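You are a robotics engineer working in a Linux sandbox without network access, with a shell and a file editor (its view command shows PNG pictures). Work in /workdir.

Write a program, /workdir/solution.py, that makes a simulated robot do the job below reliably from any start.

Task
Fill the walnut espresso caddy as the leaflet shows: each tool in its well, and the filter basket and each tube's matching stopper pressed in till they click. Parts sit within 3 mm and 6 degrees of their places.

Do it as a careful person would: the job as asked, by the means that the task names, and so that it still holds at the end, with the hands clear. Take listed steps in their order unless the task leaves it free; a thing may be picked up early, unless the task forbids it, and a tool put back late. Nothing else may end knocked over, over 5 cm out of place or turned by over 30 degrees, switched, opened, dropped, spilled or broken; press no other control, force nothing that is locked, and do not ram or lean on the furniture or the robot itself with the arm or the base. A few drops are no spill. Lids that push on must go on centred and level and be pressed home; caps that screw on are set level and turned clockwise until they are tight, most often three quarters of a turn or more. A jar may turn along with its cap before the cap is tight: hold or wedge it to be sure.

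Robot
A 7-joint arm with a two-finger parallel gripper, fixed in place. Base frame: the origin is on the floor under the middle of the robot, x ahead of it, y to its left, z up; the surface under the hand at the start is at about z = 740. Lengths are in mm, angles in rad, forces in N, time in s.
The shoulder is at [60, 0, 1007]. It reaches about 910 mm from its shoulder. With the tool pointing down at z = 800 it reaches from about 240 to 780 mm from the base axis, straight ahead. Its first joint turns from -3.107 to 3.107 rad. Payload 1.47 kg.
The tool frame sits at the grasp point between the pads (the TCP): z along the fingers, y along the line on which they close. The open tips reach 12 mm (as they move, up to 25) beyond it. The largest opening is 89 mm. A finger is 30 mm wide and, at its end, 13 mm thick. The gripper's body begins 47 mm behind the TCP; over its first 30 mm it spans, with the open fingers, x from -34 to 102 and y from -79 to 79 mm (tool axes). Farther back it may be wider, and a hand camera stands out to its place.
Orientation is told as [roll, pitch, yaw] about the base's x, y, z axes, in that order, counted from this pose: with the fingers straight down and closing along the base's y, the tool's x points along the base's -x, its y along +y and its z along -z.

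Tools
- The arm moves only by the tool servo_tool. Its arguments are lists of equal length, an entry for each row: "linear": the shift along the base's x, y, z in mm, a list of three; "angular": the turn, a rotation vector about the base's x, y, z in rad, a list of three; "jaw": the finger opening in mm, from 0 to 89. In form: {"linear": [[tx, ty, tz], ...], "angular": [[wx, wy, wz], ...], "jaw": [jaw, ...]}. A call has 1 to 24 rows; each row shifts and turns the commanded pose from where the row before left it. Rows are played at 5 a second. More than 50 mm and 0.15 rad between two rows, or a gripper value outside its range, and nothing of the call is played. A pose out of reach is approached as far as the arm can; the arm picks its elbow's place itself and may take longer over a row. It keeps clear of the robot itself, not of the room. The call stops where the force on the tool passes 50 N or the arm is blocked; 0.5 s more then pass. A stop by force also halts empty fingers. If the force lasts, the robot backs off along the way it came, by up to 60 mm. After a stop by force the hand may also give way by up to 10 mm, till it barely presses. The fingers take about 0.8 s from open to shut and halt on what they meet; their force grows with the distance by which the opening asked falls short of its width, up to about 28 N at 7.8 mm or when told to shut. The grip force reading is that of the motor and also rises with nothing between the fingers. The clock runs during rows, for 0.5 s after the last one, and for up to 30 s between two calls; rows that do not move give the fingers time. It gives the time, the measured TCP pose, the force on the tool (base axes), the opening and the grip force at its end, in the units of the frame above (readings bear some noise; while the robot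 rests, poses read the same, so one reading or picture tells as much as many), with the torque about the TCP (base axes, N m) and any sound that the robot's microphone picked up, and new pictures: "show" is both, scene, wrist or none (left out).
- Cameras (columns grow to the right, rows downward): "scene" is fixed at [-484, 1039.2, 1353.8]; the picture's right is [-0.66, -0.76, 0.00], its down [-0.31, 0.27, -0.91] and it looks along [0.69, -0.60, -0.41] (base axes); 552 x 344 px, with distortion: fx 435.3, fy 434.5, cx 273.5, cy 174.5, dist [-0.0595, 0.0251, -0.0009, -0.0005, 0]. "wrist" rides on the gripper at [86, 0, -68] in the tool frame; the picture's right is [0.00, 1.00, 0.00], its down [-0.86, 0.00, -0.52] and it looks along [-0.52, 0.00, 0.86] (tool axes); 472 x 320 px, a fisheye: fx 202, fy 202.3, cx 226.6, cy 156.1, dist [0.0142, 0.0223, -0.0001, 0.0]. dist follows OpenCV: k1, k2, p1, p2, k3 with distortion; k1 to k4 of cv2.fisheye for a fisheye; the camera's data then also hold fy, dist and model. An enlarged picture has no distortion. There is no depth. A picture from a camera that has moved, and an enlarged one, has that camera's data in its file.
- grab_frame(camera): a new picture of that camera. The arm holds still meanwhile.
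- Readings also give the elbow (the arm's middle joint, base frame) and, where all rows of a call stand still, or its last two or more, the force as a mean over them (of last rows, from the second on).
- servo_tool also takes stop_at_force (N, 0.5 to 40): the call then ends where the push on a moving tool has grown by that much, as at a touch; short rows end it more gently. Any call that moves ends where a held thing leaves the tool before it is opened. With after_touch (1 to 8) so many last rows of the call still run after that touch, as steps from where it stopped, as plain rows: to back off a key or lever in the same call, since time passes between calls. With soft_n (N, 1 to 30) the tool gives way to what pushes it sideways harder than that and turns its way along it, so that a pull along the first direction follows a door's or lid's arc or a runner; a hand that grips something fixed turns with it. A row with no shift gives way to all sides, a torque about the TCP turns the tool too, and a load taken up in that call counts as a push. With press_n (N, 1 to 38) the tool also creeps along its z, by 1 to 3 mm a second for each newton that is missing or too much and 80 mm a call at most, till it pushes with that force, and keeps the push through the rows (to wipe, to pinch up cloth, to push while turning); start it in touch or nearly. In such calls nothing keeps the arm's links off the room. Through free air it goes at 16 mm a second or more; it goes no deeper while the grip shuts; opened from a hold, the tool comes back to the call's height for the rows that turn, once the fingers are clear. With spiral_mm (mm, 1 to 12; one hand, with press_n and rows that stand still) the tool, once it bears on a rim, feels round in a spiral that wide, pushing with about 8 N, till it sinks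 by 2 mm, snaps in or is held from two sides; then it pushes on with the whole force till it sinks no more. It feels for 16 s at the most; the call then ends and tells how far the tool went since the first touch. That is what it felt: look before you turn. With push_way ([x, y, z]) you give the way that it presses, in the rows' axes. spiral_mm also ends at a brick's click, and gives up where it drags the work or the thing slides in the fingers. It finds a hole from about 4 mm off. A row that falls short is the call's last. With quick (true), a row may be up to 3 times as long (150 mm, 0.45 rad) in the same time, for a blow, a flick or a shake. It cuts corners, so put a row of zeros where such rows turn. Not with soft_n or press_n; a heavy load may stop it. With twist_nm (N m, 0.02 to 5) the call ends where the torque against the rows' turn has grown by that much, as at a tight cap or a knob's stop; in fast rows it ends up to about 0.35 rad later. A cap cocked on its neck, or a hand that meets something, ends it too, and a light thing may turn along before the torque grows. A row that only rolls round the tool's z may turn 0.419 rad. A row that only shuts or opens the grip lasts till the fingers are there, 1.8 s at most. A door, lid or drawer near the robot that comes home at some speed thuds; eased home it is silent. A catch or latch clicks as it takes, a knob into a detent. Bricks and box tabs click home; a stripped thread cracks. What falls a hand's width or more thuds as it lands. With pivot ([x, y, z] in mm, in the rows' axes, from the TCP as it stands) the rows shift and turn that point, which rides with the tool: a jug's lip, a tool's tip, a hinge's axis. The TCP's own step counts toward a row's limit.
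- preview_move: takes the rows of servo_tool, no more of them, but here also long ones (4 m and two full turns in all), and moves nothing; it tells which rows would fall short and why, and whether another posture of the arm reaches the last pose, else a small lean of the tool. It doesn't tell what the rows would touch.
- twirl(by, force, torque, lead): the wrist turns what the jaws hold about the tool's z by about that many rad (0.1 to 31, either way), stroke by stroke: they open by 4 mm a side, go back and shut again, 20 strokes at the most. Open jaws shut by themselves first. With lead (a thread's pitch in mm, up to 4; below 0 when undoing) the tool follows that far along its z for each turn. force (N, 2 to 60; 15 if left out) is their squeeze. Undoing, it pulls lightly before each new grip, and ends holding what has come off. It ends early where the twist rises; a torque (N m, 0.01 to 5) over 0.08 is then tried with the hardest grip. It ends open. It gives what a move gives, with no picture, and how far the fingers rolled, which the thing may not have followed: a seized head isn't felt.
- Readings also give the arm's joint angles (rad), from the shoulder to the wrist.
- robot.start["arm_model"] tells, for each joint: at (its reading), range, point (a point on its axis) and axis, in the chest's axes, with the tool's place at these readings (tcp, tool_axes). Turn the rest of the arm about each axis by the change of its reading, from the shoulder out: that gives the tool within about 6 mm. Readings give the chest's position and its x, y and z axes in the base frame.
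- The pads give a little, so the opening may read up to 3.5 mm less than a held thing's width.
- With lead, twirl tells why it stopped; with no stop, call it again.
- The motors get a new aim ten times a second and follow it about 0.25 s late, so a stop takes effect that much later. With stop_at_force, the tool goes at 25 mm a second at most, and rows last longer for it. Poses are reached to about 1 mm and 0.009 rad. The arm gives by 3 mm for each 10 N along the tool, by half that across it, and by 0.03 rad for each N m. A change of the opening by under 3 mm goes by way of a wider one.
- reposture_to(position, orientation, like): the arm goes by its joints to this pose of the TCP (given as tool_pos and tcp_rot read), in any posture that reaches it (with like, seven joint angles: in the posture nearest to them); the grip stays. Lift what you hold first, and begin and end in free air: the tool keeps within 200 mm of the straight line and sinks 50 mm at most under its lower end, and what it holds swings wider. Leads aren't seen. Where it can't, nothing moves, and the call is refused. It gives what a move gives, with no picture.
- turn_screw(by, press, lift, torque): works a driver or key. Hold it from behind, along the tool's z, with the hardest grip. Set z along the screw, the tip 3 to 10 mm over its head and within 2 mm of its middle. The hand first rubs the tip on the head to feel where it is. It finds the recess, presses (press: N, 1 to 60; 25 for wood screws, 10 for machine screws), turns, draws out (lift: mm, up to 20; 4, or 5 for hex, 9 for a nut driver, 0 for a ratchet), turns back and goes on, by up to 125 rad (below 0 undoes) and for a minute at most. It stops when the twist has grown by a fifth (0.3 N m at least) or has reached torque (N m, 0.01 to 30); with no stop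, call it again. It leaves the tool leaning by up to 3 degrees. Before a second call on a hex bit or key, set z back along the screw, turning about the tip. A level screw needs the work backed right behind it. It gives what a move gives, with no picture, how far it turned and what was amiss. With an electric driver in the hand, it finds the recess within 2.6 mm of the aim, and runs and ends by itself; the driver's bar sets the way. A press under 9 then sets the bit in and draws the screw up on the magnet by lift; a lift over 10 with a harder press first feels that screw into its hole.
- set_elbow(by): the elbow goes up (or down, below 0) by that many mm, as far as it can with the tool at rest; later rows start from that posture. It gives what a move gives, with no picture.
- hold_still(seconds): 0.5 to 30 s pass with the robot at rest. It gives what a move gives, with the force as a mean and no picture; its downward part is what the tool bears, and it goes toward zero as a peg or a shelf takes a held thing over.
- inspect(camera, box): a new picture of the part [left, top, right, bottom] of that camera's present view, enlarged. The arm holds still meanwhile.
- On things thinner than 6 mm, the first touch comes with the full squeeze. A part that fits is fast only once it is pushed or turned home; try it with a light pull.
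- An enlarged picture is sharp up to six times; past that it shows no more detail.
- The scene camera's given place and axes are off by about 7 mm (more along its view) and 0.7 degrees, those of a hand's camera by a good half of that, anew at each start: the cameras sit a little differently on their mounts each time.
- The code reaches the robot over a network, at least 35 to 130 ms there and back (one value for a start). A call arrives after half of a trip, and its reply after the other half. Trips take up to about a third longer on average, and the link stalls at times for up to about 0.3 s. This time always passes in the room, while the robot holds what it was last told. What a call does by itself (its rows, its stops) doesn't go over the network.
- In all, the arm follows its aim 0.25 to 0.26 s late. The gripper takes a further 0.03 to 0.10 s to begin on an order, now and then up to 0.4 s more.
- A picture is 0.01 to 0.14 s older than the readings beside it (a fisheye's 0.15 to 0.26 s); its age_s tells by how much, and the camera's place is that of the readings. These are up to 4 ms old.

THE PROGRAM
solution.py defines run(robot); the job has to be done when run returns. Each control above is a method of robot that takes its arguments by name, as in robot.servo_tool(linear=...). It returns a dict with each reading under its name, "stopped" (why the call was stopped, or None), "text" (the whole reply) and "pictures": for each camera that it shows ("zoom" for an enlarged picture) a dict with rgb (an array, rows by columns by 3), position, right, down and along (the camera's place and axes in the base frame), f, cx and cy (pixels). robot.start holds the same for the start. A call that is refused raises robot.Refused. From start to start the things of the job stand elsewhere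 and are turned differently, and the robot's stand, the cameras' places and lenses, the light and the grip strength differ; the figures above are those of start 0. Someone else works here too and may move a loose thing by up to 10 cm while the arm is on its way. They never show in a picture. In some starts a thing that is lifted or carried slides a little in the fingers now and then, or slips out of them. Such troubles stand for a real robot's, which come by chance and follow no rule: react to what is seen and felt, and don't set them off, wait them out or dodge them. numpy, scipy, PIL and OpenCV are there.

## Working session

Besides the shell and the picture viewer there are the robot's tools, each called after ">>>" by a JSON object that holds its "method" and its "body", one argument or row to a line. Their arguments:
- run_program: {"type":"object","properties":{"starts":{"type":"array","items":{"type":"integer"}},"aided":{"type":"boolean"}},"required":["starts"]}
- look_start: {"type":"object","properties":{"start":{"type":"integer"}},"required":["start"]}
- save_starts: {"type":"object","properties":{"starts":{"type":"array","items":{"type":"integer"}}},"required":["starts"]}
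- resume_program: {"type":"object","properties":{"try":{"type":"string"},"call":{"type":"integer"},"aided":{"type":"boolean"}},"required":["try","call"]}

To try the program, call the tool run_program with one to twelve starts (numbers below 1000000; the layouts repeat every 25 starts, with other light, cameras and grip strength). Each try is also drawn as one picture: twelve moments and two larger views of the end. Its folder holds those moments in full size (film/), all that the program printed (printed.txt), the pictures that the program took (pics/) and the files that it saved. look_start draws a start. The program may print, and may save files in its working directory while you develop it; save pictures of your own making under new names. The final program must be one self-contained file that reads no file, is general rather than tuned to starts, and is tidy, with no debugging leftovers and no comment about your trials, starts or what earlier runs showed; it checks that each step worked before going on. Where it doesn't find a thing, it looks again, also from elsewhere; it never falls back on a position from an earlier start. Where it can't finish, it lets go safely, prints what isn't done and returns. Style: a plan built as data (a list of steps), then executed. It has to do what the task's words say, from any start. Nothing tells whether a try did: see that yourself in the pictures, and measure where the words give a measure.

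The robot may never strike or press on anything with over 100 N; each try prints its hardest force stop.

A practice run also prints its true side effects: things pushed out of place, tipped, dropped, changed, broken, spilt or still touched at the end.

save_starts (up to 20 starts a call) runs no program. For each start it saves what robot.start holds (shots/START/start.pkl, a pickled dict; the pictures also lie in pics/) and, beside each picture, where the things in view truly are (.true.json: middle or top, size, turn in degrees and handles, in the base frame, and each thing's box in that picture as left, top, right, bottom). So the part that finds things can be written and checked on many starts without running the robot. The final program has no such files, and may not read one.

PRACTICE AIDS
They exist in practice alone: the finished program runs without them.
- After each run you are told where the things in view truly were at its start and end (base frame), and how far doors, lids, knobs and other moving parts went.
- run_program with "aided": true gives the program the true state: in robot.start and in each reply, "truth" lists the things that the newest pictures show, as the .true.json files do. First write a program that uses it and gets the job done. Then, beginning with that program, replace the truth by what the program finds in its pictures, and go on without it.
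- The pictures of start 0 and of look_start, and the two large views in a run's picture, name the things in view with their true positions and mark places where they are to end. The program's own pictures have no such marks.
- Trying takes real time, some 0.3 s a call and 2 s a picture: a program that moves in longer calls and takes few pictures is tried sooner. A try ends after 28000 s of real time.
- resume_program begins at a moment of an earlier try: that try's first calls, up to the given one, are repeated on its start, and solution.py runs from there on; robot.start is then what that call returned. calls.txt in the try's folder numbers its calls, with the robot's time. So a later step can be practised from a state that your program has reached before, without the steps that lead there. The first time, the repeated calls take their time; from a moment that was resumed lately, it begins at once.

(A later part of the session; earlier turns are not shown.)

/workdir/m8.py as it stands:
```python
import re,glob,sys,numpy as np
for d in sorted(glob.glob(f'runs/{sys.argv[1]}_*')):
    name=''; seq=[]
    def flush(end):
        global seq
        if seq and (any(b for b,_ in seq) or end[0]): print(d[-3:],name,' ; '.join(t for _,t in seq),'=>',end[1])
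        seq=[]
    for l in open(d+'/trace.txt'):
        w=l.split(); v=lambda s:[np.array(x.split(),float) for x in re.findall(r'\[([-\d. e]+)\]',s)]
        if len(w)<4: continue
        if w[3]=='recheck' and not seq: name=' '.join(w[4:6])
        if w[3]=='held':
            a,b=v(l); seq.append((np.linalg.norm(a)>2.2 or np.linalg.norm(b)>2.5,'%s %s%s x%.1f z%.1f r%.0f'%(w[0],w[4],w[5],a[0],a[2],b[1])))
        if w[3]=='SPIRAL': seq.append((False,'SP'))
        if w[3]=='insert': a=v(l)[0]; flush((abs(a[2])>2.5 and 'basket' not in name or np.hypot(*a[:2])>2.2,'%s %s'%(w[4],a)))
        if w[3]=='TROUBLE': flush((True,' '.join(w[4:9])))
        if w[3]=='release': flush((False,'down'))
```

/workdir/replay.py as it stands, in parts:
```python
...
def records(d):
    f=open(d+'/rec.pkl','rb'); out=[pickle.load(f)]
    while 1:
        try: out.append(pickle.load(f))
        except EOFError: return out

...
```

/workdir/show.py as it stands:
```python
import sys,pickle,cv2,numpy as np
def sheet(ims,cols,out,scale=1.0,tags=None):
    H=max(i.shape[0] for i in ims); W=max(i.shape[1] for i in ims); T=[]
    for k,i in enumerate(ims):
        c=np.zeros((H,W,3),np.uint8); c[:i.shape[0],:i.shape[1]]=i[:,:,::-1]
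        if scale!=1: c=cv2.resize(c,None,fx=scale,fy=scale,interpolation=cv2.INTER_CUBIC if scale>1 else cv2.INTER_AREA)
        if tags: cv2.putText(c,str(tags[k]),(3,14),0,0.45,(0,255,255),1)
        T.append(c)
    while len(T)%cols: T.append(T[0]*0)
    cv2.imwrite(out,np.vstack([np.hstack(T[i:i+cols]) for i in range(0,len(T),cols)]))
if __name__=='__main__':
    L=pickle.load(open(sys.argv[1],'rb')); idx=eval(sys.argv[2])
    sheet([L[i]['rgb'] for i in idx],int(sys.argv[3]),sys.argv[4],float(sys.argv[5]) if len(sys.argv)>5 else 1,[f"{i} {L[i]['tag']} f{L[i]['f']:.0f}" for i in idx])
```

>>> {"method": "run_program", "body": {
  "starts": [325,326,327,328,329,330,331,332,333,334,335,336]
}}

```text
start 325: the program ran to its end; ended at 1173 s after 618 calls; force stops 0; side effects: none; picture: runs/022_start325/film.png
truly, at the start (base frame, mm): yellow bean tube middle [172.0, 447.0, 794.0], turned -52.0 degrees; red bean tube middle [595.0, 197.0, 794.0], turned -5.0 degrees; teal bean tube middle [660.0, 347.0, 752.0], turned 134.0 degrees; basket brush middle [554.0, 278.0, 806.0], turned -45.0 degrees; black dosing cup middle [226.0, 339.0, 781.0], turned 5.0 degrees; shot glass middle [266.0, 531.0, 780.0], turned 178.0 degrees; shot glass middle [554.0, -88.0, 780.0], turned 137.0 degrees; coffee tamper middle [75.0, 457.0, 782.0], turned 102.0 degrees; copper coffee leveller middle [357.0, 434.0, 769.0], turned -33.0 degrees; portafilter middle [712.0, 72.0, 766.0], turned -179.0 degrees; yellow tube stopper middle [160.0, 553.0, 750.0], turned 159.0 degrees; red tube stopper middle [249.0, 610.0, 750.0], turned -23.0 degrees; teal tube stopper middle [460.0, 428.0, 762.0], turned 50.0 degrees; filter basket middle [554.0, 2.0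, 765.0], turned -45.0 degrees; walnut espresso caddy middle [397.0, 199.0, 774.0], turned -45.0 degrees; espresso caddy board middle [440.0, 243.0, 756.0], turned -45.0 degrees
truly, at the end (base frame, mm): yellow bean tube middle [390.0, 270.0, 800.0], turned 99.0 degrees; red bean tube middle [333.0, 326.0, 800.0], turned 62.0 degrees; teal bean tube middle [362.0, 298.0, 800.0], turned -123.0 degrees; basket brush middle [413.0, 239.0, 812.0], turned 119.0 degrees; black dosing cup middle [446.0, 207.0, 791.0], turned -49.0 degrees; shot glass middle [485.0, 167.0, 794.0], turned 130.0 degrees; shot glass middle [520.0, 132.0, 794.0], turned 156.0 degrees; coffee tamper middle [284.0, 262.0, 807.0], turned -17.0 degrees; copper coffee leveller middle [333.0, 214.0, 787.0], turned 40.0 degrees; portafilter middle [418.0, 129.0, 789.0], turned -45.0 degrees; yellow tube stopper middle [390.0, 270.0, 845.0], turned 172.0 degrees; red tube stopper middle [333.0, 326.0, 845.0], turned -171.0 degrees; teal tube stopper middle [362.0, 298.0, 845.0], turned 169.0 degrees; filter basket middle [455.0, 91.0, 792.0], turned -88.0 degrees; walnut espresso caddy middle [397.0, 199.0, 774.0], turned -45.0 degrees; espresso caddy board middle [440.0, 243.0, 756.0], turned -45.0 degrees
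The caddy is filled.

start 326: the program ran to its end; ended at 1152 s after 594 calls; force stops 0; side effects: none; picture: runs/022_start326/film.png
truly, at the start (base frame, mm): yellow bean tube middle [558.0, 254.0, 794.0], turned -39.0 degrees; red bean tube middle [678.0, 165.0, 794.0], turned 34.0 degrees; teal bean tube middle [559.0, 393.0, 794.0], turned 167.0 degrees; basket brush middle [660.0, 243.0, 806.0], turned -45.0 degrees; black dosing cup middle [307.0, 481.0, 781.0], turned -104.0 degrees; shot glass middle [292.0, 309.0, 780.0], turned -157.0 degrees; shot glass middle [720.0, 305.0, 768.0], turned 17.0 degrees; coffee tamper middle [415.0, 561.0, 789.0], turned -138.0 degrees; copper coffee leveller middle [237.0, 428.0, 769.0], turned -122.0 degrees; portafilter middle [809.0, 70.0, 766.0], turned 166.0 degrees; yellow tube stopper middle [296.0, 209.0, 750.0], turned 172.0 degrees; red tube stopper middle [614.0, 207.0, 762.0], turned 68.0 degrees; teal tube stopper middle [196.0, 368.0, 762.0], turned -147.0 degrees; filter basket middle [677.0, -103.0, 765.0], turned 161.0 degrees; walnut espresso caddy middle [503.0, 164.0, 774.0], turned -45.0 degrees
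truly, at the end (base frame, mm): yellow bean tube middle [496.0, 235.0, 800.0], turned -141.0 degrees; red bean tube middle [439.0, 291.0, 800.0], turned -104.0 degrees; teal bean tube middle [468.0, 263.0, 800.0], turned 92.0 degrees; basket brush middle [519.0, 203.0, 812.0], turned -37.0 degrees; black dosing cup middle [552.0, 171.0, 791.0], turned 140.0 degrees; shot glass middle [591.0, 132.0, 794.0], turned 119.0 degrees; shot glass middle [625.0, 97.0, 794.0], turned 130.0 degrees; coffee tamper middle [390.0, 227.0, 807.0], turned 91.0 degrees; copper coffee leveller middle [438.0, 179.0, 787.0], turned -84.0 degrees; portafilter middle [524.0, 93.0, 789.0], turned -46.0 degrees; yellow tube stopper middle [496.0, 235.0, 845.0], turned 108.0 degrees; red tube stopper middle [439.0, 291.0, 845.0], turned -7.0 degrees; teal tube stopper middle [468.0, 263.0, 845.0], turned 119.0 degrees; filter basket middle [561.0, 55.0, 792.0], turned 140.0 degrees; walnut espresso caddy middle [503.0, 164.0, 774.0], turned -45.0 degrees; espresso caddy board middle [547.0, 207.0, 756.0], turned -45.0 degrees
The caddy is filled.

start 327: the program ran to its end; ended at 1135 s after 603 calls; force stops 0; side effects: none; picture: runs/022_start327/film.png
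truly, at the start (base frame, mm): yellow bean tube middle [259.0, 367.0, 794.0], turned -53.0 degrees; red bean tube middle [426.0, 506.0, 794.0], turned -78.0 degrees; teal bean tube middle [691.0, 382.0, 782.0], turned -139.0 degrees; basket brush middle [695.0, 278.0, 806.0], turned -45.0 degrees; black dosing cup middle [390.0, 623.0, 775.0], turned 84.0 degrees; shot glass middle [357.0, 313.0, 780.0], turned -25.0 degrees; shot glass middle [727.0, 14.0, 780.0], turned 165.0 degrees; coffee tamper middle [193.0, 488.0, 760.0], turned -138.0 degrees; copper coffee leveller middle [299.0, 542.0, 757.0], turned -50.0 degrees; portafilter middle [834.0, 92.0, 766.0], turned -28.0 degrees; yellow tube stopper middle [311.0, 427.0, 762.0], turned 29.0 degrees; red tube stopper middle [498.0, 437.0, 762.0], turned 128.0 degrees; teal tube stopper middle [607.0, 430.0, 762.0], turned -155.0 degrees; filter basket middle [629.0, -44.0, 762.0], turned -30.0 degrees; walnut espresso caddy middle [538.0, 199.0, 774.0], turned -45.0 degrees; espresso caddy board middle [582.0, 243.0, 756.0], turned -45.0 degrees
truly, at the end (base frame, mm): yellow bean tube middle [531.0, 270.0, 800.0], turned -111.0 degrees; red bean tube middle [474.0, 326.0, 800.0], turned -177.0 degrees; teal bean tube middle [503.0, 298.0, 800.0], turned -54.0 degrees; basket brush middle [554.0, 239.0, 812.0], turned 2.0 degrees; black dosing cup middle [587.0, 206.0, 791.0], turned 130.0 degrees; shot glass middle [626.0, 167.0, 794.0], turned -23.0 degrees; shot glass middle [660.0, 132.0, 794.0], turned 122.0 degrees; coffee tamper middle [426.0, 261.0, 807.0], turned 140.0 degrees; copper coffee leveller middle [474.0, 214.0, 787.0], turned 103.0 degrees; portafilter middle [559.0, 128.0, 789.0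], turned -46.0 degrees; yellow tube stopper middle [531.0, 270.0, 845.0], turned -174.0 degrees; red tube stopper middle [474.0, 326.0, 845.0], turned -171.0 degrees; teal tube stopper middle [503.0, 298.0, 845.0], turned 124.0 degrees; filter basket middle [596.0, 90.0, 792.0], turned 165.0 degrees; walnut espresso caddy middle [538.0, 199.0, 774.0], turned -45.0 degrees; espresso caddy board middle [582.0, 243.0, 756.0], turned -45.0 degrees
The caddy is filled.

start 328: the program ran to its end; ended at 1608 s after 789 calls; force stops 0; side effects: none; picture: runs/022_start328/film.png
truly, at the start (base frame, mm): yellow bean tube middle [521.0, 539.0, 752.0], turned -45.0 degrees; red bean tube middle [664.0, 161.0, 794.0], turned -51.0 degrees; teal bean tube middle [348.0, 464.0, 794.0], turned -174.0 degrees; basket brush middle [660.0, 243.0, 806.0], turned -45.0 degrees; black dosing cup middle [285.0, 510.0, 776.0], turned 55.0 degrees; shot glass middle [358.0, 594.0, 773.0], turned 65.0 degrees; shot glass middle [763.0, 300.0, 761.0], turned 133.0 degrees; coffee tamper middle [190.0, 439.0, 777.0], turned 109.0 degrees; copper coffee leveller middle [388.0, 380.0, 769.0], turned 49.0 degrees; portafilter middle [835.0, 30.0, 766.0], turned -70.0 degrees; yellow tube stopper middle [432.0, 544.0, 762.0], turned 29.0 degrees; red tube stopper middle [238.0, 249.0, 753.0], turned -44.0 degrees; teal tube stopper middle [242.0, 328.0, 762.0], turned 173.0 degrees; filter basket middle [639.0, -66.0, 765.0], turned 59.0 degrees; walnut espresso caddy middle [503.0, 164.0, 774.0], turned -45.0 degrees; espresso caddy board middle [547.0, 207.0, 756.0], turned -45.0 degrees
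truly, at the end (base frame, mm): yellow bean tube middle [495.0, 234.0, 800.0], turned 142.0 degrees; red bean tube middle [439.0, 291.0, 800.0], turned -149.0 degrees; teal bean tube middle [467.0, 262.0, 800.0], turned 125.0 degrees; basket brush middle [519.0, 204.0, 812.0], turned 47.0 degrees; black dosing cup middle [552.0, 172.0, 791.0], turned -109.0 degrees; shot glass middle [626.0, 96.0, 794.0], turned 66.0 degrees; shot glass middle [591.0, 132.0, 794.0], turned 23.0 degrees; coffee tamper middle [390.0, 226.0, 807.0], turned -143.0 degrees; copper coffee leveller middle [439.0, 178.0, 787.0], turned -174.0 degrees; portafilter middle [524.0, 94.0, 789.0], turned -45.0 degrees; yellow tube stopper middle [495.0, 234.0, 845.0], turned -114.0 degrees; red tube stopper middle [439.0, 291.0, 845.0], turned 89.0 degrees; teal tube stopper middle [467.0, 262.0, 845.0], turned -15.0 degrees; filter basket middle [561.0, 56.0, 792.0], turned -158.0 degrees; walnut espresso caddy middle [503.0, 164.0, 774.0], turned -45.0 degrees; espresso caddy board middle [547.0, 207.0, 756.0], turned -45.0 degrees
teal stopper: it is no longer where it was
The caddy is filled.

start 329: the program ran to its end; ended at 1292 s after 663 calls; force stops 0; side effects: none; picture: runs/022_start329/film.png
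truly, at the start (base frame, mm): yellow bean tube middle [577.0, 317.0, 794.0], turned 19.0 degrees; red bean tube middle [515.0, 477.0, 752.0], turned 136.0 degrees; teal bean tube middle [671.0, 277.0, 782.0], turned -160.0 degrees; basket brush middle [624.0, 207.0, 806.0], turned -45.0 degrees; black dosing cup middle [440.0, 368.0, 781.0], turned 46.0 degrees; shot glass middle [386.0, 468.0, 780.0], turned -140.0 degrees; shot glass middle [795.0, 33.0, 780.0], turned 62.0 degrees; coffee tamper middle [263.0, 219.0, 789.0], turned -117.0 degrees; copper coffee leveller middle [353.0, 547.0, 769.0], turned -36.0 degrees; portafilter middle [718.0, -20.0, 769.0], turned -45.0 degrees; yellow tube stopper middle [505.0, 399.0, 762.0], turned 143.0 degrees; red tube stopper middle [264.0, 491.0, 750.0], turned -65.0 degrees; teal tube stopper middle [271.0, 430.0, 762.0], turned -177.0 degrees; filter basket middle [653.0, -93.0, 765.0], turned -68.0 degrees; walnut espresso caddy middle [468.0, 128.0, 774.0], turned -45.0 degrees; espresso caddy board middle [511.0, 172.0, 756.0], turned -45.0 degrees
truly, at the end (base frame, mm): yellow bean tube middle [461.0, 198.0, 800.0], turned 92.0 degrees; red bean tube middle [404.0, 255.0, 800.0], turned 117.0 degrees; teal bean tube middle [432.0, 228.0, 800.0], turned 98.0 degrees; basket brush middle [484.0, 169.0, 812.0], turned 21.0 degrees; black dosing cup middle [516.0, 136.0, 791.0], turned 82.0 degrees; shot glass middle [590.0, 62.0, 794.0], turned 76.0 degrees; shot glass middle [555.0, 97.0, 794.0], turned -168.0 degrees; coffee tamper middle [355.0, 191.0, 807.0], turned 3.0 degrees; copper coffee leveller middle [403.0, 142.0, 787.0], turned -36.0 degrees; portafilter middle [489.0, 58.0, 789.0], turned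 -45.0 degrees; yellow tube stopper middle [461.0, 198.0, 845.0], turned -144.0 degrees; red tube stopper middle [404.0, 255.0, 845.0], turned 79.0 degrees; teal tube stopper middle [432.0, 228.0, 845.0], turned 3.0 degrees; filter basket middle [526.0, 21.0, 792.0], turned -66.0 degrees; walnut espresso caddy middle [468.0, 128.0, 774.0], turned -45.0 degrees; espresso caddy board middle [511.0, 172.0, 756.0], turned -45.0 degrees
The caddy is filled.

start 330: the program ran to its end; ended at 1319 s after 719 calls; force stops 0; side effects: none; picture: runs/022_start330/film.png
truly, at the start (base frame, mm): yellow bean tube middle [420.0, -478.0, 794.0], turned 85.0 degrees; red bean tube middle [365.0, -79.0, 794.0], turned -178.0 degrees; teal bean tube middle [495.0, -270.0, 794.0], turned -164.0 degrees; basket brush middle [538.0, -345.0, 806.0], turned -90.0 degrees; black dosing cup middle [256.0, 29.0, 776.0], turned 113.0 degrees; shot glass middle [505.0, 115.0, 768.0], turned -131.0 degrees; shot glass middle [548.0, -468.0, 780.0], turned -135.0 degrees; coffee tamper middle [452.0, 20.0, 789.0], turned 140.0 degrees; copper coffee leveller middle [261.0, -83.0, 766.0], turned -91.0 degrees; portafilter middle [409.0, -603.0, 766.0], turned -90.0 degrees; yellow tube stopper middle [604.0, -93.0, 753.0], turned 99.0 degrees; red tube stopper middle [381.0, 7.0, 762.0], turned 126.0 degrees; teal tube stopper middle [375.0, 101.0, 752.0], turned 170.0 degrees; filter basket middle [310.0, -622.0, 765.0], turned -61.0 degrees; walnut espresso caddy middle [371.0, -290.0, 774.0], turned -90.0 degrees
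truly, at the end (base frame, mm): yellow bean tube middle [416.0, -235.0, 800.0], turned 116.0 degrees; red bean tube middle [415.0, -155.0, 800.0], turned 171.0 degrees; teal bean tube middle [415.0, -195.0, 800.0], turned -43.0 degrees; basket brush middle [410.0, -273.0, 812.0], turned -59.0 degrees; black dosing cup middle [411.0, -319.0, 791.0], turned -122.0 degrees; shot glass middle [411.0, -424.0, 794.0], turned 67.0 degrees; shot glass middle [411.0, -376.0, 794.0], turned -75.0 degrees; coffee tamper middle [337.0, -166.0, 807.0], turned 92.0 degrees; copper coffee leveller middle [337.0, -234.0, 787.0], turned -167.0 degrees; portafilter middle [336.0, -355.0, 789.0], turned -90.0 degrees; yellow tube stopper middle [416.0, -235.0, 845.0], turned -169.0 degrees; red tube stopper middle [415.0, -155.0, 845.0], turned -144.0 degrees; teal tube stopper middle [415.0, -195.0, 845.0], turned -142.0 degrees; filter basket middle [336.0, -408.0, 792.0], turned 93.0 degrees; walnut espresso caddy middle [371.0, -290.0, 774.0], turned -90.0 degrees; espresso caddy board middle [433.0, -290.0, 756.0], turned -90.0 degrees
teal stopper: it slipped out of the fingers
The caddy is filled.

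start 331: the program ran to its end; ended at 1058 s after 572 calls; force stops 0; side effects: none; picture: runs/022_start331/film.png
truly, at the start (base frame, mm): yellow bean tube middle [658.0, 371.0, 782.0], turned -55.0 degrees; red bean tube middle [233.0, 273.0, 782.0], turned 14.0 degrees; teal bean tube middle [715.0, 179.0, 794.0], turned 43.0 degrees; basket brush middle [554.0, 349.0, 806.0], turned -45.0 degrees; black dosing cup middle [156.0, 608.0, 774.0], turned -159.0 degrees; shot glass middle [185.0, 366.0, 780.0], turned -40.0 degrees; shot glass middle [646.0, 276.0, 780.0], turned -76.0 degrees; coffee tamper middle [365.0, 598.0, 789.0], turned -168.0 degrees; copper coffee leveller middle [223.0, 509.0, 769.0], turned 126.0 degrees; portafilter middle [647.0, 121.0, 769.0], turned -45.0 degrees; yellow tube stopper middle [414.0, 552.0, 762.0], turned 9.0 degrees; red tube stopper middle [484.0, 482.0, 762.0], turned 158.0 degrees; teal tube stopper middle [329.0, 513.0, 762.0], turned 94.0 degrees; filter basket middle [567.0, 20.0, 765.0], turned 92.0 degrees; walnut espresso caddy middle [397.0, 270.0, 774.0], turned -45.0 degrees; espresso caddy board middle [440.0, 313.0, 756.0], turned -45.0 degrees
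truly, at the end (base frame, mm): yellow bean tube middle [389.0, 340.0, 800.0], turned 46.0 degrees; red bean tube middle [333.0, 396.0, 800.0], turned -69.0 degrees; teal bean tube middle [362.0, 369.0, 800.0], turned -92.0 degrees; basket brush middle [413.0, 310.0, 812.0], turned -22.0 degrees; black dosing cup middle [446.0, 277.0, 791.0], turned 50.0 degrees; shot glass middle [486.0, 238.0, 794.0], turned 115.0 degrees; shot glass middle [520.0, 203.0, 794.0], turned -53.0 degrees; coffee tamper middle [284.0, 333.0, 807.0], turned -130.0 degrees; copper coffee leveller middle [333.0, 284.0, 787.0], turned -122.0 degrees; portafilter middle [418.0, 199.0, 789.0], turned -45.0 degrees; yellow tube stopper middle [389.0, 340.0, 845.0], turned 178.0 degrees; red tube stopper middle [333.0, 396.0, 845.0], turned 31.0 degrees; teal tube stopper middle [362.0, 369.0, 845.0], turned -162.0 degrees; filter basket middle [456.0, 162.0, 792.0], turned 23.0 degrees; walnut espresso caddy middle [397.0, 270.0, 774.0], turned -45.0 degrees; espresso caddy board middle [440.0, 313.0, 756.0], turned -45.0 degrees
The caddy is filled.

start 332: the program ran to its end; ended at 1064 s after 573 calls; force stops 0; side effects: none; picture: runs/022_start332/film.png
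truly, at the start (base frame, mm): yellow bean tube middle [661.0, 196.0, 794.0], turned 27.0 degrees; red bean tube middle [387.0, 554.0, 782.0], turned 136.0 degrees; teal bean tube middle [753.0, 86.0, 794.0], turned 153.0 degrees; basket brush middle [589.0, 243.0, 806.0], turned -45.0 degrees; black dosing cup middle [237.0, 261.0, 781.0], turned 30.0 degrees; shot glass middle [171.0, 294.0, 780.0], turned 146.0 degrees; shot glass middle [692.0, 116.0, 780.0], turned -31.0 degrees; coffee tamper middle [411.0, 445.0, 789.0], turned 35.0 degrees; copper coffee leveller middle [185.0, 506.0, 757.0], turned -6.0 degrees; portafilter middle [706.0, -43.0, 766.0], turned -32.0 degrees; yellow tube stopper middle [542.0, 216.0, 762.0], turned 102.0 degrees; red tube stopper middle [313.0, 597.0, 752.0], turned 22.0 degrees; teal tube stopper middle [285.0, 438.0, 762.0], turned -81.0 degrees; filter basket middle [629.0, -112.0, 765.0], turned 49.0 degrees; walnut espresso caddy middle [432.0, 164.0, 774.0], turned -45.0 degrees; espresso caddy board middle [476.0, 207.0, 756.0], turned -45.0 degrees
truly, at the end (base frame, mm): yellow bean tube middle [425.0, 234.0, 800.0], turned -33.0 degrees; red bean tube middle [369.0, 291.0, 800.0], turned 122.0 degrees; teal bean tube middle [396.0, 262.0, 800.0], turned -63.0 degrees; basket brush middle [448.0, 204.0, 812.0], turned -133.0 degrees; black dosing cup middle [481.0, 171.0, 791.0], turned 71.0 degrees; shot glass middle [555.0, 97.0, 794.0], turned 172.0 degrees; shot glass middle [521.0, 132.0, 794.0], turned -93.0 degrees; coffee tamper middle [320.0, 227.0, 807.0], turned 38.0 degrees; copper coffee leveller middle [368.0, 179.0, 787.0], turned -83.0 degrees; portafilter middle [453.0, 94.0, 789.0], turned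 -45.0 degrees; yellow tube stopper middle [425.0, 234.0, 845.0], turned 48.0 degrees; red tube stopper middle [369.0, 291.0, 845.0], turned 11.0 degrees; teal tube stopper middle [396.0, 262.0, 845.0], turned 86.0 degrees; filter basket middle [491.0, 56.0, 792.0], turned 98.0 degrees; walnut espresso caddy middle [432.0, 164.0, 774.0], turned -45.0 degrees; espresso caddy board middle [476.0, 207.0, 756.0], turned -45.0 degrees
The caddy is filled.

start 333: the program ran to its end; ended at 1071 s after 575 calls; force stops 0; side effects: none; picture: runs/022_start333/film.png
truly, at the start (base frame, mm): yellow bean tube middle [612.0, 204.0, 794.0], turned -121.0 degrees; red bean tube middle [190.0, 308.0, 794.0], turned 154.0 degrees; teal bean tube middle [506.0, 361.0, 794.0], turned 61.0 degrees; basket brush middle [554.0, 278.0, 806.0], turned -45.0 degrees; black dosing cup middle [367.0, 446.0, 781.0], turned 54.0 degrees; shot glass middle [111.0, 484.0, 773.0], turned 78.0 degrees; shot glass middle [651.0, 294.0, 768.0], turned -126.0 degrees; coffee tamper middle [413.0, 354.0, 789.0], turned 28.0 degrees; copper coffee leveller middle [269.0, 442.0, 769.0], turned -135.0 degrees; portafilter middle [717.0, -12.0, 758.0], turned -64.0 degrees; yellow tube stopper middle [230.0, 626.0, 750.0], turned 114.0 degrees; red tube stopper middle [389.0, 515.0, 762.0], turned -81.0 degrees; teal tube stopper middle [252.0, 342.0, 762.0], turned 53.0 degrees; filter basket middle [590.0, -60.0, 765.0], turned 12.0 degrees; walnut espresso caddy middle [397.0, 199.0, 774.0], turned -45.0 degrees; espresso caddy board middle [440.0, 243.0, 756.0], turned -45.0 degrees
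truly, at the end (base frame, mm): yellow bean tube middle [390.0, 269.0, 800.0], turned 84.0 degrees; red bean tube middle [334.0, 326.0, 800.0], turned 65.0 degrees; teal bean tube middle [362.0, 298.0, 800.0], turned 179.0 degrees; basket brush middle [413.0, 239.0, 812.0], turned 89.0 degrees; black dosing cup middle [445.0, 207.0, 791.0], turned -154.0 degrees; shot glass middle [520.0, 133.0, 794.0], turned -101.0 degrees; shot glass middle [485.0, 167.0, 794.0], turned 153.0 degrees; coffee tamper middle [284.0, 262.0, 807.0], turned 44.0 degrees; copper coffee leveller middle [333.0, 213.0, 787.0], turned -142.0 degrees; portafilter middle [418.0, 129.0, 789.0], turned -45.0 degrees; yellow tube stopper middle [390.0, 269.0, 845.0], turned -53.0 degrees; red tube stopper middle [334.0, 326.0, 845.0], turned 144.0 degrees; teal tube stopper middle [362.0, 298.0, 845.0], turned -112.0 degrees; filter basket middle [455.0, 91.0, 792.0], turned 128.0 degrees; walnut espresso caddy middle [397.0, 199.0, 774.0], turned -45.0 degrees; espresso caddy board middle [441.0, 243.0, 756.0], turned -45.0 degrees
The caddy is filled.

start 334: the program ran to its end; ended at 1258 s after 645 calls; force stops 0; side effects: none; picture: runs/022_start334/film.png
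truly, at the start (base frame, mm): yellow bean tube middle [313.0, 122.0, 782.0], turned -49.0 degrees; red bean tube middle [575.0, 387.0, 774.0], turned -144.0 degrees; teal bean tube middle [379.0, 450.0, 794.0], turned -118.0 degrees; basket brush middle [624.0, 207.0, 806.0], turned -45.0 degrees; black dosing cup middle [246.0, 376.0, 781.0], turned 71.0 degrees; shot glass middle [348.0, 339.0, 780.0], turned -129.0 degrees; shot glass middle [741.0, 247.0, 761.0], turned -43.0 degrees; coffee tamper middle [198.0, 279.0, 789.0], turned 26.0 degrees; copper coffee leveller middle [262.0, 508.0, 757.0], turned 63.0 degrees; portafilter middle [717.0, 48.0, 766.0], turned -136.0 degrees; yellow tube stopper middle [440.0, 353.0, 762.0], turned -14.0 degrees; red tube stopper middle [182.0, 417.0, 750.0], turned -172.0 degrees; teal tube stopper middle [497.0, 272.0, 762.0], turned 142.0 degrees; filter basket middle [650.0, -78.0, 765.0], turned -128.0 degrees; espresso caddy leaflet middle [533.0, 590.0, 873.0], turned -46.0 degrees; walnut espresso caddy middle [468.0, 128.0, 774.0], turned -45.0 degrees
truly, at the end (base frame, mm): yellow bean tube middle [460.0, 199.0, 800.0], turned -122.0 degrees; red bean tube middle [404.0, 255.0, 800.0], turned 24.0 degrees; teal bean tube middle [432.0, 228.0, 800.0], turned 47.0 degrees; basket brush middle [484.0, 169.0, 812.0], turned 53.0 degrees; black dosing cup middle [516.0, 136.0, 791.0], turned -117.0 degrees; shot glass middle [556.0, 96.0, 794.0], turned 19.0 degrees; shot glass middle [590.0, 61.0, 794.0], turned -7.0 degrees; coffee tamper middle [355.0, 191.0, 807.0], turned -136.0 degrees; copper coffee leveller middle [403.0, 143.0, 787.0], turned 171.0 degrees; portafilter middle [488.0, 58.0, 789.0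], turned -44.0 degrees; yellow tube stopper middle [460.0, 199.0, 845.0], turned 113.0 degrees; red tube stopper middle [404.0, 255.0, 845.0], turned -147.0 degrees; teal tube stopper middle [432.0, 228.0, 845.0], turned 63.0 degrees; filter basket middle [526.0, 20.0, 792.0], turned -94.0 degrees; walnut espresso caddy middle [468.0, 128.0, 774.0], turned -45.0 degrees; espresso caddy board middle [511.0, 172.0, 756.0], turned -45.0 degrees
The caddy is filled.

start 335: the program ran to its end; ended at 1129 s after 614 calls; force stops 0; side effects: none; picture: runs/022_start335/film.png
truly, at the start (base frame, mm): yellow bean tube middle [262.0, 378.0, 794.0], turned -28.0 degrees; red bean tube middle [327.0, 580.0, 794.0], turned -141.0 degrees; teal bean tube middle [715.0, 220.0, 794.0], turned 144.0 degrees; basket brush middle [660.0, 313.0, 806.0], turned -45.0 degrees; black dosing cup middle [315.0, 489.0, 781.0], turned -145.0 degrees; shot glass middle [371.0, 634.0, 780.0], turned 82.0 degrees; shot glass middle [739.0, 354.0, 768.0], turned 17.0 degrees; coffee tamper middle [578.0, 464.0, 789.0], turned 47.0 degrees; copper coffee leveller middle [176.0, 466.0, 765.0], turned -77.0 degrees; portafilter middle [806.0, 123.0, 766.0], turned -162.0 degrees; yellow tube stopper middle [477.0, 530.0, 762.0], turned -78.0 degrees; red tube stopper middle [318.0, 393.0, 762.0], turned -143.0 degrees; teal tube stopper middle [237.0, 542.0, 750.0], turned 22.0 degrees; filter basket middle [636.0, 24.0, 765.0], turned 56.0 degrees
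truly, at the end (base frame, mm): yellow bean tube middle [496.0, 305.0, 800.0], turned 141.0 degrees; red bean tube middle [440.0, 362.0, 800.0], turned -125.0 degrees; teal bean tube middle [467.0, 333.0, 800.0], turned -50.0 degrees; basket brush middle [520.0, 275.0, 812.0], turned -88.0 degrees; black dosing cup middle [551.0, 243.0, 791.0], turned 174.0 degrees; shot glass middle [626.0, 168.0, 794.0], turned -170.0 degrees; shot glass middle [591.0, 202.0, 794.0], turned 93.0 degrees; coffee tamper middle [390.0, 298.0, 807.0], turned -73.0 degrees; copper coffee leveller middle [438.0, 249.0, 787.0], turned -122.0 degrees; portafilter middle [524.0, 164.0, 789.0], turned -45.0 degrees; yellow tube stopper middle [496.0, 305.0, 845.0], turned -173.0 degrees; red tube stopper middle [440.0, 362.0, 845.0], turned -143.0 degrees; teal tube stopper middle [467.0, 333.0, 845.0], turned -149.0 degrees; filter basket middle [561.0, 127.0, 792.0], turned 120.0 degrees; walnut espresso caddy middle [503.0, 234.0, 774.0], turned -45.0 degrees; espresso caddy board middle [547.0, 278.0, 756.0], turned -45.0 degrees
yellow stopper: it is no longer where it was
The caddy is filled.

start 336: the program ran to its end; ended at 1096 s after 603 calls; force stops 0; side effects: none; picture: runs/022_start336/film.png
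truly, at the start (base frame, mm): yellow bean tube middle [226.0, 346.0, 782.0], turned -108.0 degrees; red bean tube middle [690.0, 246.0, 794.0], turned -125.0 degrees; teal bean tube middle [321.0, 248.0, 782.0], turned 172.0 degrees; basket brush middle [624.0, 349.0, 806.0], turned -45.0 degrees; black dosing cup middle [297.0, 677.0, 769.0], turned -73.0 degrees; shot glass middle [295.0, 425.0, 780.0], turned -45.0 degrees; shot glass middle [742.0, 298.0, 780.0], turned -97.0 degrees; coffee tamper middle [443.0, 596.0, 789.0], turned 174.0 degrees; copper coffee leveller middle [211.0, 500.0, 769.0], turned 0.0 degrees; portafilter middle [763.0, 92.0, 766.0], turned -22.0 degrees; yellow tube stopper middle [409.0, 516.0, 762.0], turned 171.0 degrees; red tube stopper middle [521.0, 499.0, 762.0], turned -165.0 degrees; teal tube stopper middle [313.0, 531.0, 762.0], turned 161.0 degrees; filter basket middle [678.0, 6.0, 765.0], turned -55.0 degrees
truly, at the end (base frame, mm): yellow bean tube middle [461.0, 341.0, 800.0], turned 180.0 degrees; red bean tube middle [403.0, 396.0, 800.0], turned -2.0 degrees; teal bean tube middle [432.0, 368.0, 800.0], turned -111.0 degrees; basket brush middle [484.0, 310.0, 812.0], turned -84.0 degrees; black dosing cup middle [517.0, 277.0, 791.0], turned 11.0 degrees; shot glass middle [590.0, 203.0, 794.0], turned 103.0 degrees; shot glass middle [556.0, 238.0, 794.0], turned 52.0 degrees; coffee tamper middle [356.0, 333.0, 807.0], turned 170.0 degrees; copper coffee leveller middle [403.0, 284.0, 787.0], turned -79.0 degrees; portafilter middle [489.0, 200.0, 789.0], turned -46.0 degrees; yellow tube stopper middle [461.0, 341.0, 845.0], turned 105.0 degrees; red tube stopper middle [403.0, 396.0, 845.0], turned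 -105.0 degrees; teal tube stopper middle [432.0, 368.0, 845.0], turned 86.0 degrees; filter basket middle [526.0, 162.0, 792.0], turned 15.0 degrees; walnut espresso caddy middle [468.0, 270.0, 774.0], turned -45.0 degrees; espresso caddy board middle [511.0, 313.0, 756.0], turned -45.0 degrees
tamper: it is no longer where it was
The caddy is filled.
```

```bash
cd /workdir; python3 m8.py 022 | cut -c1-200; grep -E "TROUBLE|REFUSED|STOP|HEARD [^s]" runs/022_*/trace.txt | grep -v "it sank and bears" | sed 's/runs\/022_start//; s/\/trace.txt//' | cut -c1-150; grep -E "plan|release|SEATED|TROUBLE" runs/022_start328/trace.txt | cut -c1-100
```

```text
328 teal tube 106 ce0.76 x0.0 z-0.0 r0 ; 111 ce0.74 x-0.0 z-0.0 r0 ; SP => True [-1.2 -2.1  0.5]
328 red stopper 263 ce0.78 x-0.0 z-0.0 r0 => the robot refused: it found
328 inner glass 491 ce0.56 x0.0 z0.0 r-0 => the robot refused: it found
329 red tube 109 ce0.80 x0.0 z0.0 r0 ; 114 ce0.65 x1.5 z1.8 r0 => down
329 red stopper 241 ce0.82 x0.0 z0.0 r-0 ; 245 ce0.71 x-0.0 z3.3 r-0 => True [ 0.1 -0.1 -1.1]
330 teal stopper 227 ce0.72 x0.0 z0.0 r0 => it slipped out of the
330 teal stopper 305 ce0.76 x0.0 z-0.0 r-0 ; 310 ce0.88 x-2.1 z1.7 r0 => down
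330 tamper 1 571 ce0.70 x0.0 z0.0 r0 ; 576 ce0.67 x-0.0 z-0.0 r0 ; SP => True [0.8 0.6 2.6]
334 portafilter 1 571 ce0.58 x0.0 z0.0 r0 ; 576 ce0.46 x-0.0 z-2.4 r-0 => True [-0.6 -0.2  0.7]
335 yellow tube 140 ce0.64 x0.0 z-0.0 r-0 ; 145 ce0.81 x0.0 z3.5 r-0 => True [0.4 0.1 0.9]
336 inner glass 361 ce0.74 x0.0 z0.0 r-0 => the robot refused: it found
326: 578 1116 2006    STOP servo_tool stopped in row 4: the held thing left the tool; the commanded pose is now the measured one
327: 587 1102 2006    STOP servo_tool stopped in row 5: the held thing left the tool; the commanded pose is now the measured one
328: 265  521 1050 REFUSED reposture_to it found no way there; nothing moved
328: 265  521 1050 TROUBLE the robot refused: it found no way there; nothing moved
328: 323  640 1299 TROUBLE it is no longer where it was
328: 493 1021 1994 REFUSED reposture_to it found no way there; nothing moved
328: 493 1021 1994 TROUBLE the robot refused: it found no way there; nothing moved
328: 773 1575 2517    STOP servo_tool stopped in row 4: the held thing left the tool; the commanded pose is now the measured one
329: 647 1256 2226    STOP servo_tool stopped in row 4: the held thing left the tool; the commanded pose is now the measured one
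330: 228  407  862    STOP servo_tool stopped in row 7: the held thing left the tool; the commanded pose is now the measured one
330: 233  413  867 TROUBLE it slipped out of the fingers
330: 703 1290 2213    STOP servo_tool stopped in row 5: the held thing left the tool; the commanded pose is now the measured one
334: 629 1221 2219    STOP servo_tool stopped in row 4: the held thing left the tool; the commanded pose is now the measured one
335: 240  417  862 TROUBLE it is no longer where it was
335: 598 1094 2014    STOP servo_tool stopped in row 4: the held thing left the tool; the commanded pose is now the measured one
336: 363  632 1237 REFUSED reposture_to it found no way there; nothing moved
336: 363  632 1237 TROUBLE the robot refused: it found no way there; nothing moved
336: 432  767 1505 TROUBLE it is no longer where it was
336: 587 1061 2021    STOP servo_tool stopped in row 4: the held thing left the tool; the commanded pose is now the measured one
  62  117  467   plan b0 tilt 0 tight 0.2 [ 0.   0.  77.9]
  79  153  523   release [-135.   45.  -24.] t0.0
  88  163  536 SEATED red tube
  96  174  567   plan b0 tilt 0 tight 0.2 [ 0.   0.  77.9]
 118  223  612   release [-95.  45. -24.] t0.0
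 127  234  627 SEATED teal tube
 135  243  673   plan b105 tilt 15 tight 0.6 [19.2  0.  38.9]
 153  301  739   release [-187.5  -24.   -17.3] t90.0
 162  315  762   plan b45 tilt 44 tight 0.6 [-20.4   0.   64.4]
 181  355  798   release [-230.   -24.   -29.6] t0.0
 190  367  829   plan b0 tilt 0 tight 0.2 [ 0.   0.  77.9]
 208  407  870   release [-55.  45. -24.] t0.0
 217  417  882 SEATED yellow tube
 225  426  932   plan b90 tilt 0 tight 0.5 [-17.3   0.   16. ]
 243  479  993   release [-219.5  -24.   -16.4] t90.0
 252  493 1025   plan b45 tilt 44 tight 1.0 [-17.2   0.   30.7]
 265  521 1050 TROUBLE the robot refused: it found no way there; nothing moved
 273  536 1065   release [-230.   -24.   -29.6] t0.0
 283  549 1158   plan b0 tilt 0 tight 0.4 [ 0.   0.  32.8]
 301  594 1196   release [-135.   45.   52.] t0.0
 310  604 1215 SEATED red stopper
 318  618 1288   plan b0 tilt 0 tight 0.4 [ 0.   0.  32.8]
 323  640 1299 TROUBLE it is no longer where it was
 340  669 1387   plan b0 tilt 0 tight 0.3 [ 0.   0.  33.3]
 359  720 1438   release [-95.  45.  52.] t0.0
 368  730 1459 SEATED teal stopper
 376  743 1502   plan b0 tilt 0 tight 0.4 [ 0.   0.  32.8]
 394  789 1559   release [-55.  45.  52.] t0.0
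 403  803 1589 SEATED yellow stopper
 411  813 1645   plan b0 tilt 0 tight 0.2 [ 0.  0. 66.]
 428  862 1708   release [-17.  40. -24.] t0.0
 437  872 1734 SEATED brush
 445  885 1769   plan b0 tilt 20 tight 0.2 [ 0.   0.  58.1]
 463  931 1826   release [ 29.  40. -20.] t0.0
 472  944 1848 SEATED cup
 480  954 1923   plan b120 tilt 30 tight 0.4 [-16.2   0.   24.7]
 493 1021 1994 TROUBLE the robot refused: it found no way there; nothing moved
 501 1038 2013   release [-348.    50.    -8.8] t90.0
 510 1049 2038   plan b45 tilt 44 tight 0.6 [-11.4   0.   45.4]
 529 1098 2076   release [-321.    58.   -29.6] t0.0
 538 1109 2101   plan b0 tilt 0 tight 0.2 [ 0.   0.  48.2]
 556 1156 2135   release [ 85.  40. -16.] t0.0
 565 1166 2147 SEATED inner glass
 573 1176 2167   plan b10 tilt 8 tight 0.2 [-2.5  0.  48. ]
 592 1224 2207   release [134.  40. -16.] t0.0
 601 1236 2220 SEATED outer glass
 609 1247 2239   plan b0 tilt 0 tight 0.2 [ 0.   0.  57.5]
 627 1291 2268   release [-124.  -35.  -12.] t0.0
 636 1302 2279 SEATED tamper
 644 1312 2295   plan b0 tilt 0 tight 0.2 [ 0.  0. 40.]
 662 1357 2326   release [-56. -35. -12.] t0.0
 671 1368 2337 SEATED leveller
 679 1379 2354   plan b20 tilt 20 tight 0.6 [-68.   -6.8  41.8]
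 697 1426 2385   release [-324.5   10.   -29.6] t0.0
 706 1440 2404   plan b0 tilt 6 tight 0.4 [-68.   -0.   38.5]
 724 1485 2436   release [118. -35. -10.] t0.0
 733 1498 2447 SEATED portafilter
 741 1511 2462   plan b0 tilt 0 tight 0.2 [ 0.   0.  41.5]
 759 1549 2492   release [118. -35.  -3.] t0.0
 768 1560 2505 SEATED basket
```

```bash
cd /workdir; python3 m1.py "[(250,[845,848]),(261,[828,831]),(290,[600,603])]" 3; awk '$1>=835' runs/016_start250/trace.txt | head -20 | cut -c1-140; python3 - <<'E'
from replay import *
for s,c in ((250,848),(261,831),(290,603)):
    R=records(glob.glob(f'runs/*_start{s}')[-1]); print([x for x in R[c][2]['truth'] if 'filter basket' in x['name']])
E
```

```text
 841 1626 1868    caddy 2 [-0.3  0.   0. ] yaw 0.06 sup 0.72 z 781.1
 841 1626 1869   recheck portafilter 2 c0.01 e0.59 [-0.4 -0.2 -1. ] t1.8
 841 1626 1869 SEATED portafilter
 849 1638 1880   seek basket 2 [311.6 -15.9   0.4] t91.5 c0.67 e0.20 | next 8 c0.75 e0.17
 849 1638 1881   seek basket 2 [304.9   6.4 -29.6] t0.9 c0.58 e0.66 | next 26 c0.55 e0.30
 857 1652 1893   seek basket 2 [304.7   6.6 -30. ] t0.3 c0.61 e0.68 | next 6 c0.58 e0.47
 857 1652 1895   plan b0 tilt 0 tight 0.2 [ 0.   0.  41.5]
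 862 1666 1901   recheck basket 1 c0.26 e0.68 [-0.1 -0.3 -0.5] t0.4
 867 1674 1908    held c e0.65 dmid [-0.  0. -0.] drot [ 0. -0. -0.] w 59.0
 872 1681 1915    held c e0.62 dmid [-0.  0.  0.] drot [-0. -0.  0.] w 59.0
 872 1681 1915    caddy 1 [0.4 0.2 0. ] yaw -0.07 sup 0.73 z 781.1
 875 1691 1922    insert True [ 0.9  0.2 -3.8] tilt 0 F [ 0.2 -0.3  0.8]
 876 1692 1923   release [118. -35.  -3.] t0.0
 885 1702 1932    caddy 2 [-0.5 -0.3  0. ] yaw -0.05 sup 0.64 z 781.1
 885 1702 1932   recheck basket 2 c0.15 e0.51 [-0.  -0.3  1.2] t0.9
 885 1702 1932 SEATED basket
 889 1716 1941    HEARD snap
 890 1717 1943 PRESSED basket
 903 1742 1960    caddy 4 [ 0.4 -0.1  0. ] yaw 0.06 sup 0.67 z 781.1
 903 1742 1962   recheck basket 4 c0.12 e0.43 [ 0.6 -0.1 -0.5] t0.2
[{'name': 'filter basket', 'centre': [617.0, -11.0, 765.0], 'size': [59.0, 59.0, 26.0], 'yaw': -49.0, 'tilt': 0, 'foot_top_z': [752.0, 778.0]}]
[{'name': 'filter basket', 'centre': [569.0, 119.0, 780.0], 'size': [59.0, 59.0, 26.0], 'yaw': -44.0, 'tilt': 57, 'foot_top_z': [748.0, 812.0]}]
[{'name': 'filter basket', 'centre': [633.0, -106.0, 765.0], 'size': [59.0, 59.0, 26.0], 'yaw': 172.0, 'tilt': 180, 'foot_top_z': [752.0, 778.0]}]
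```

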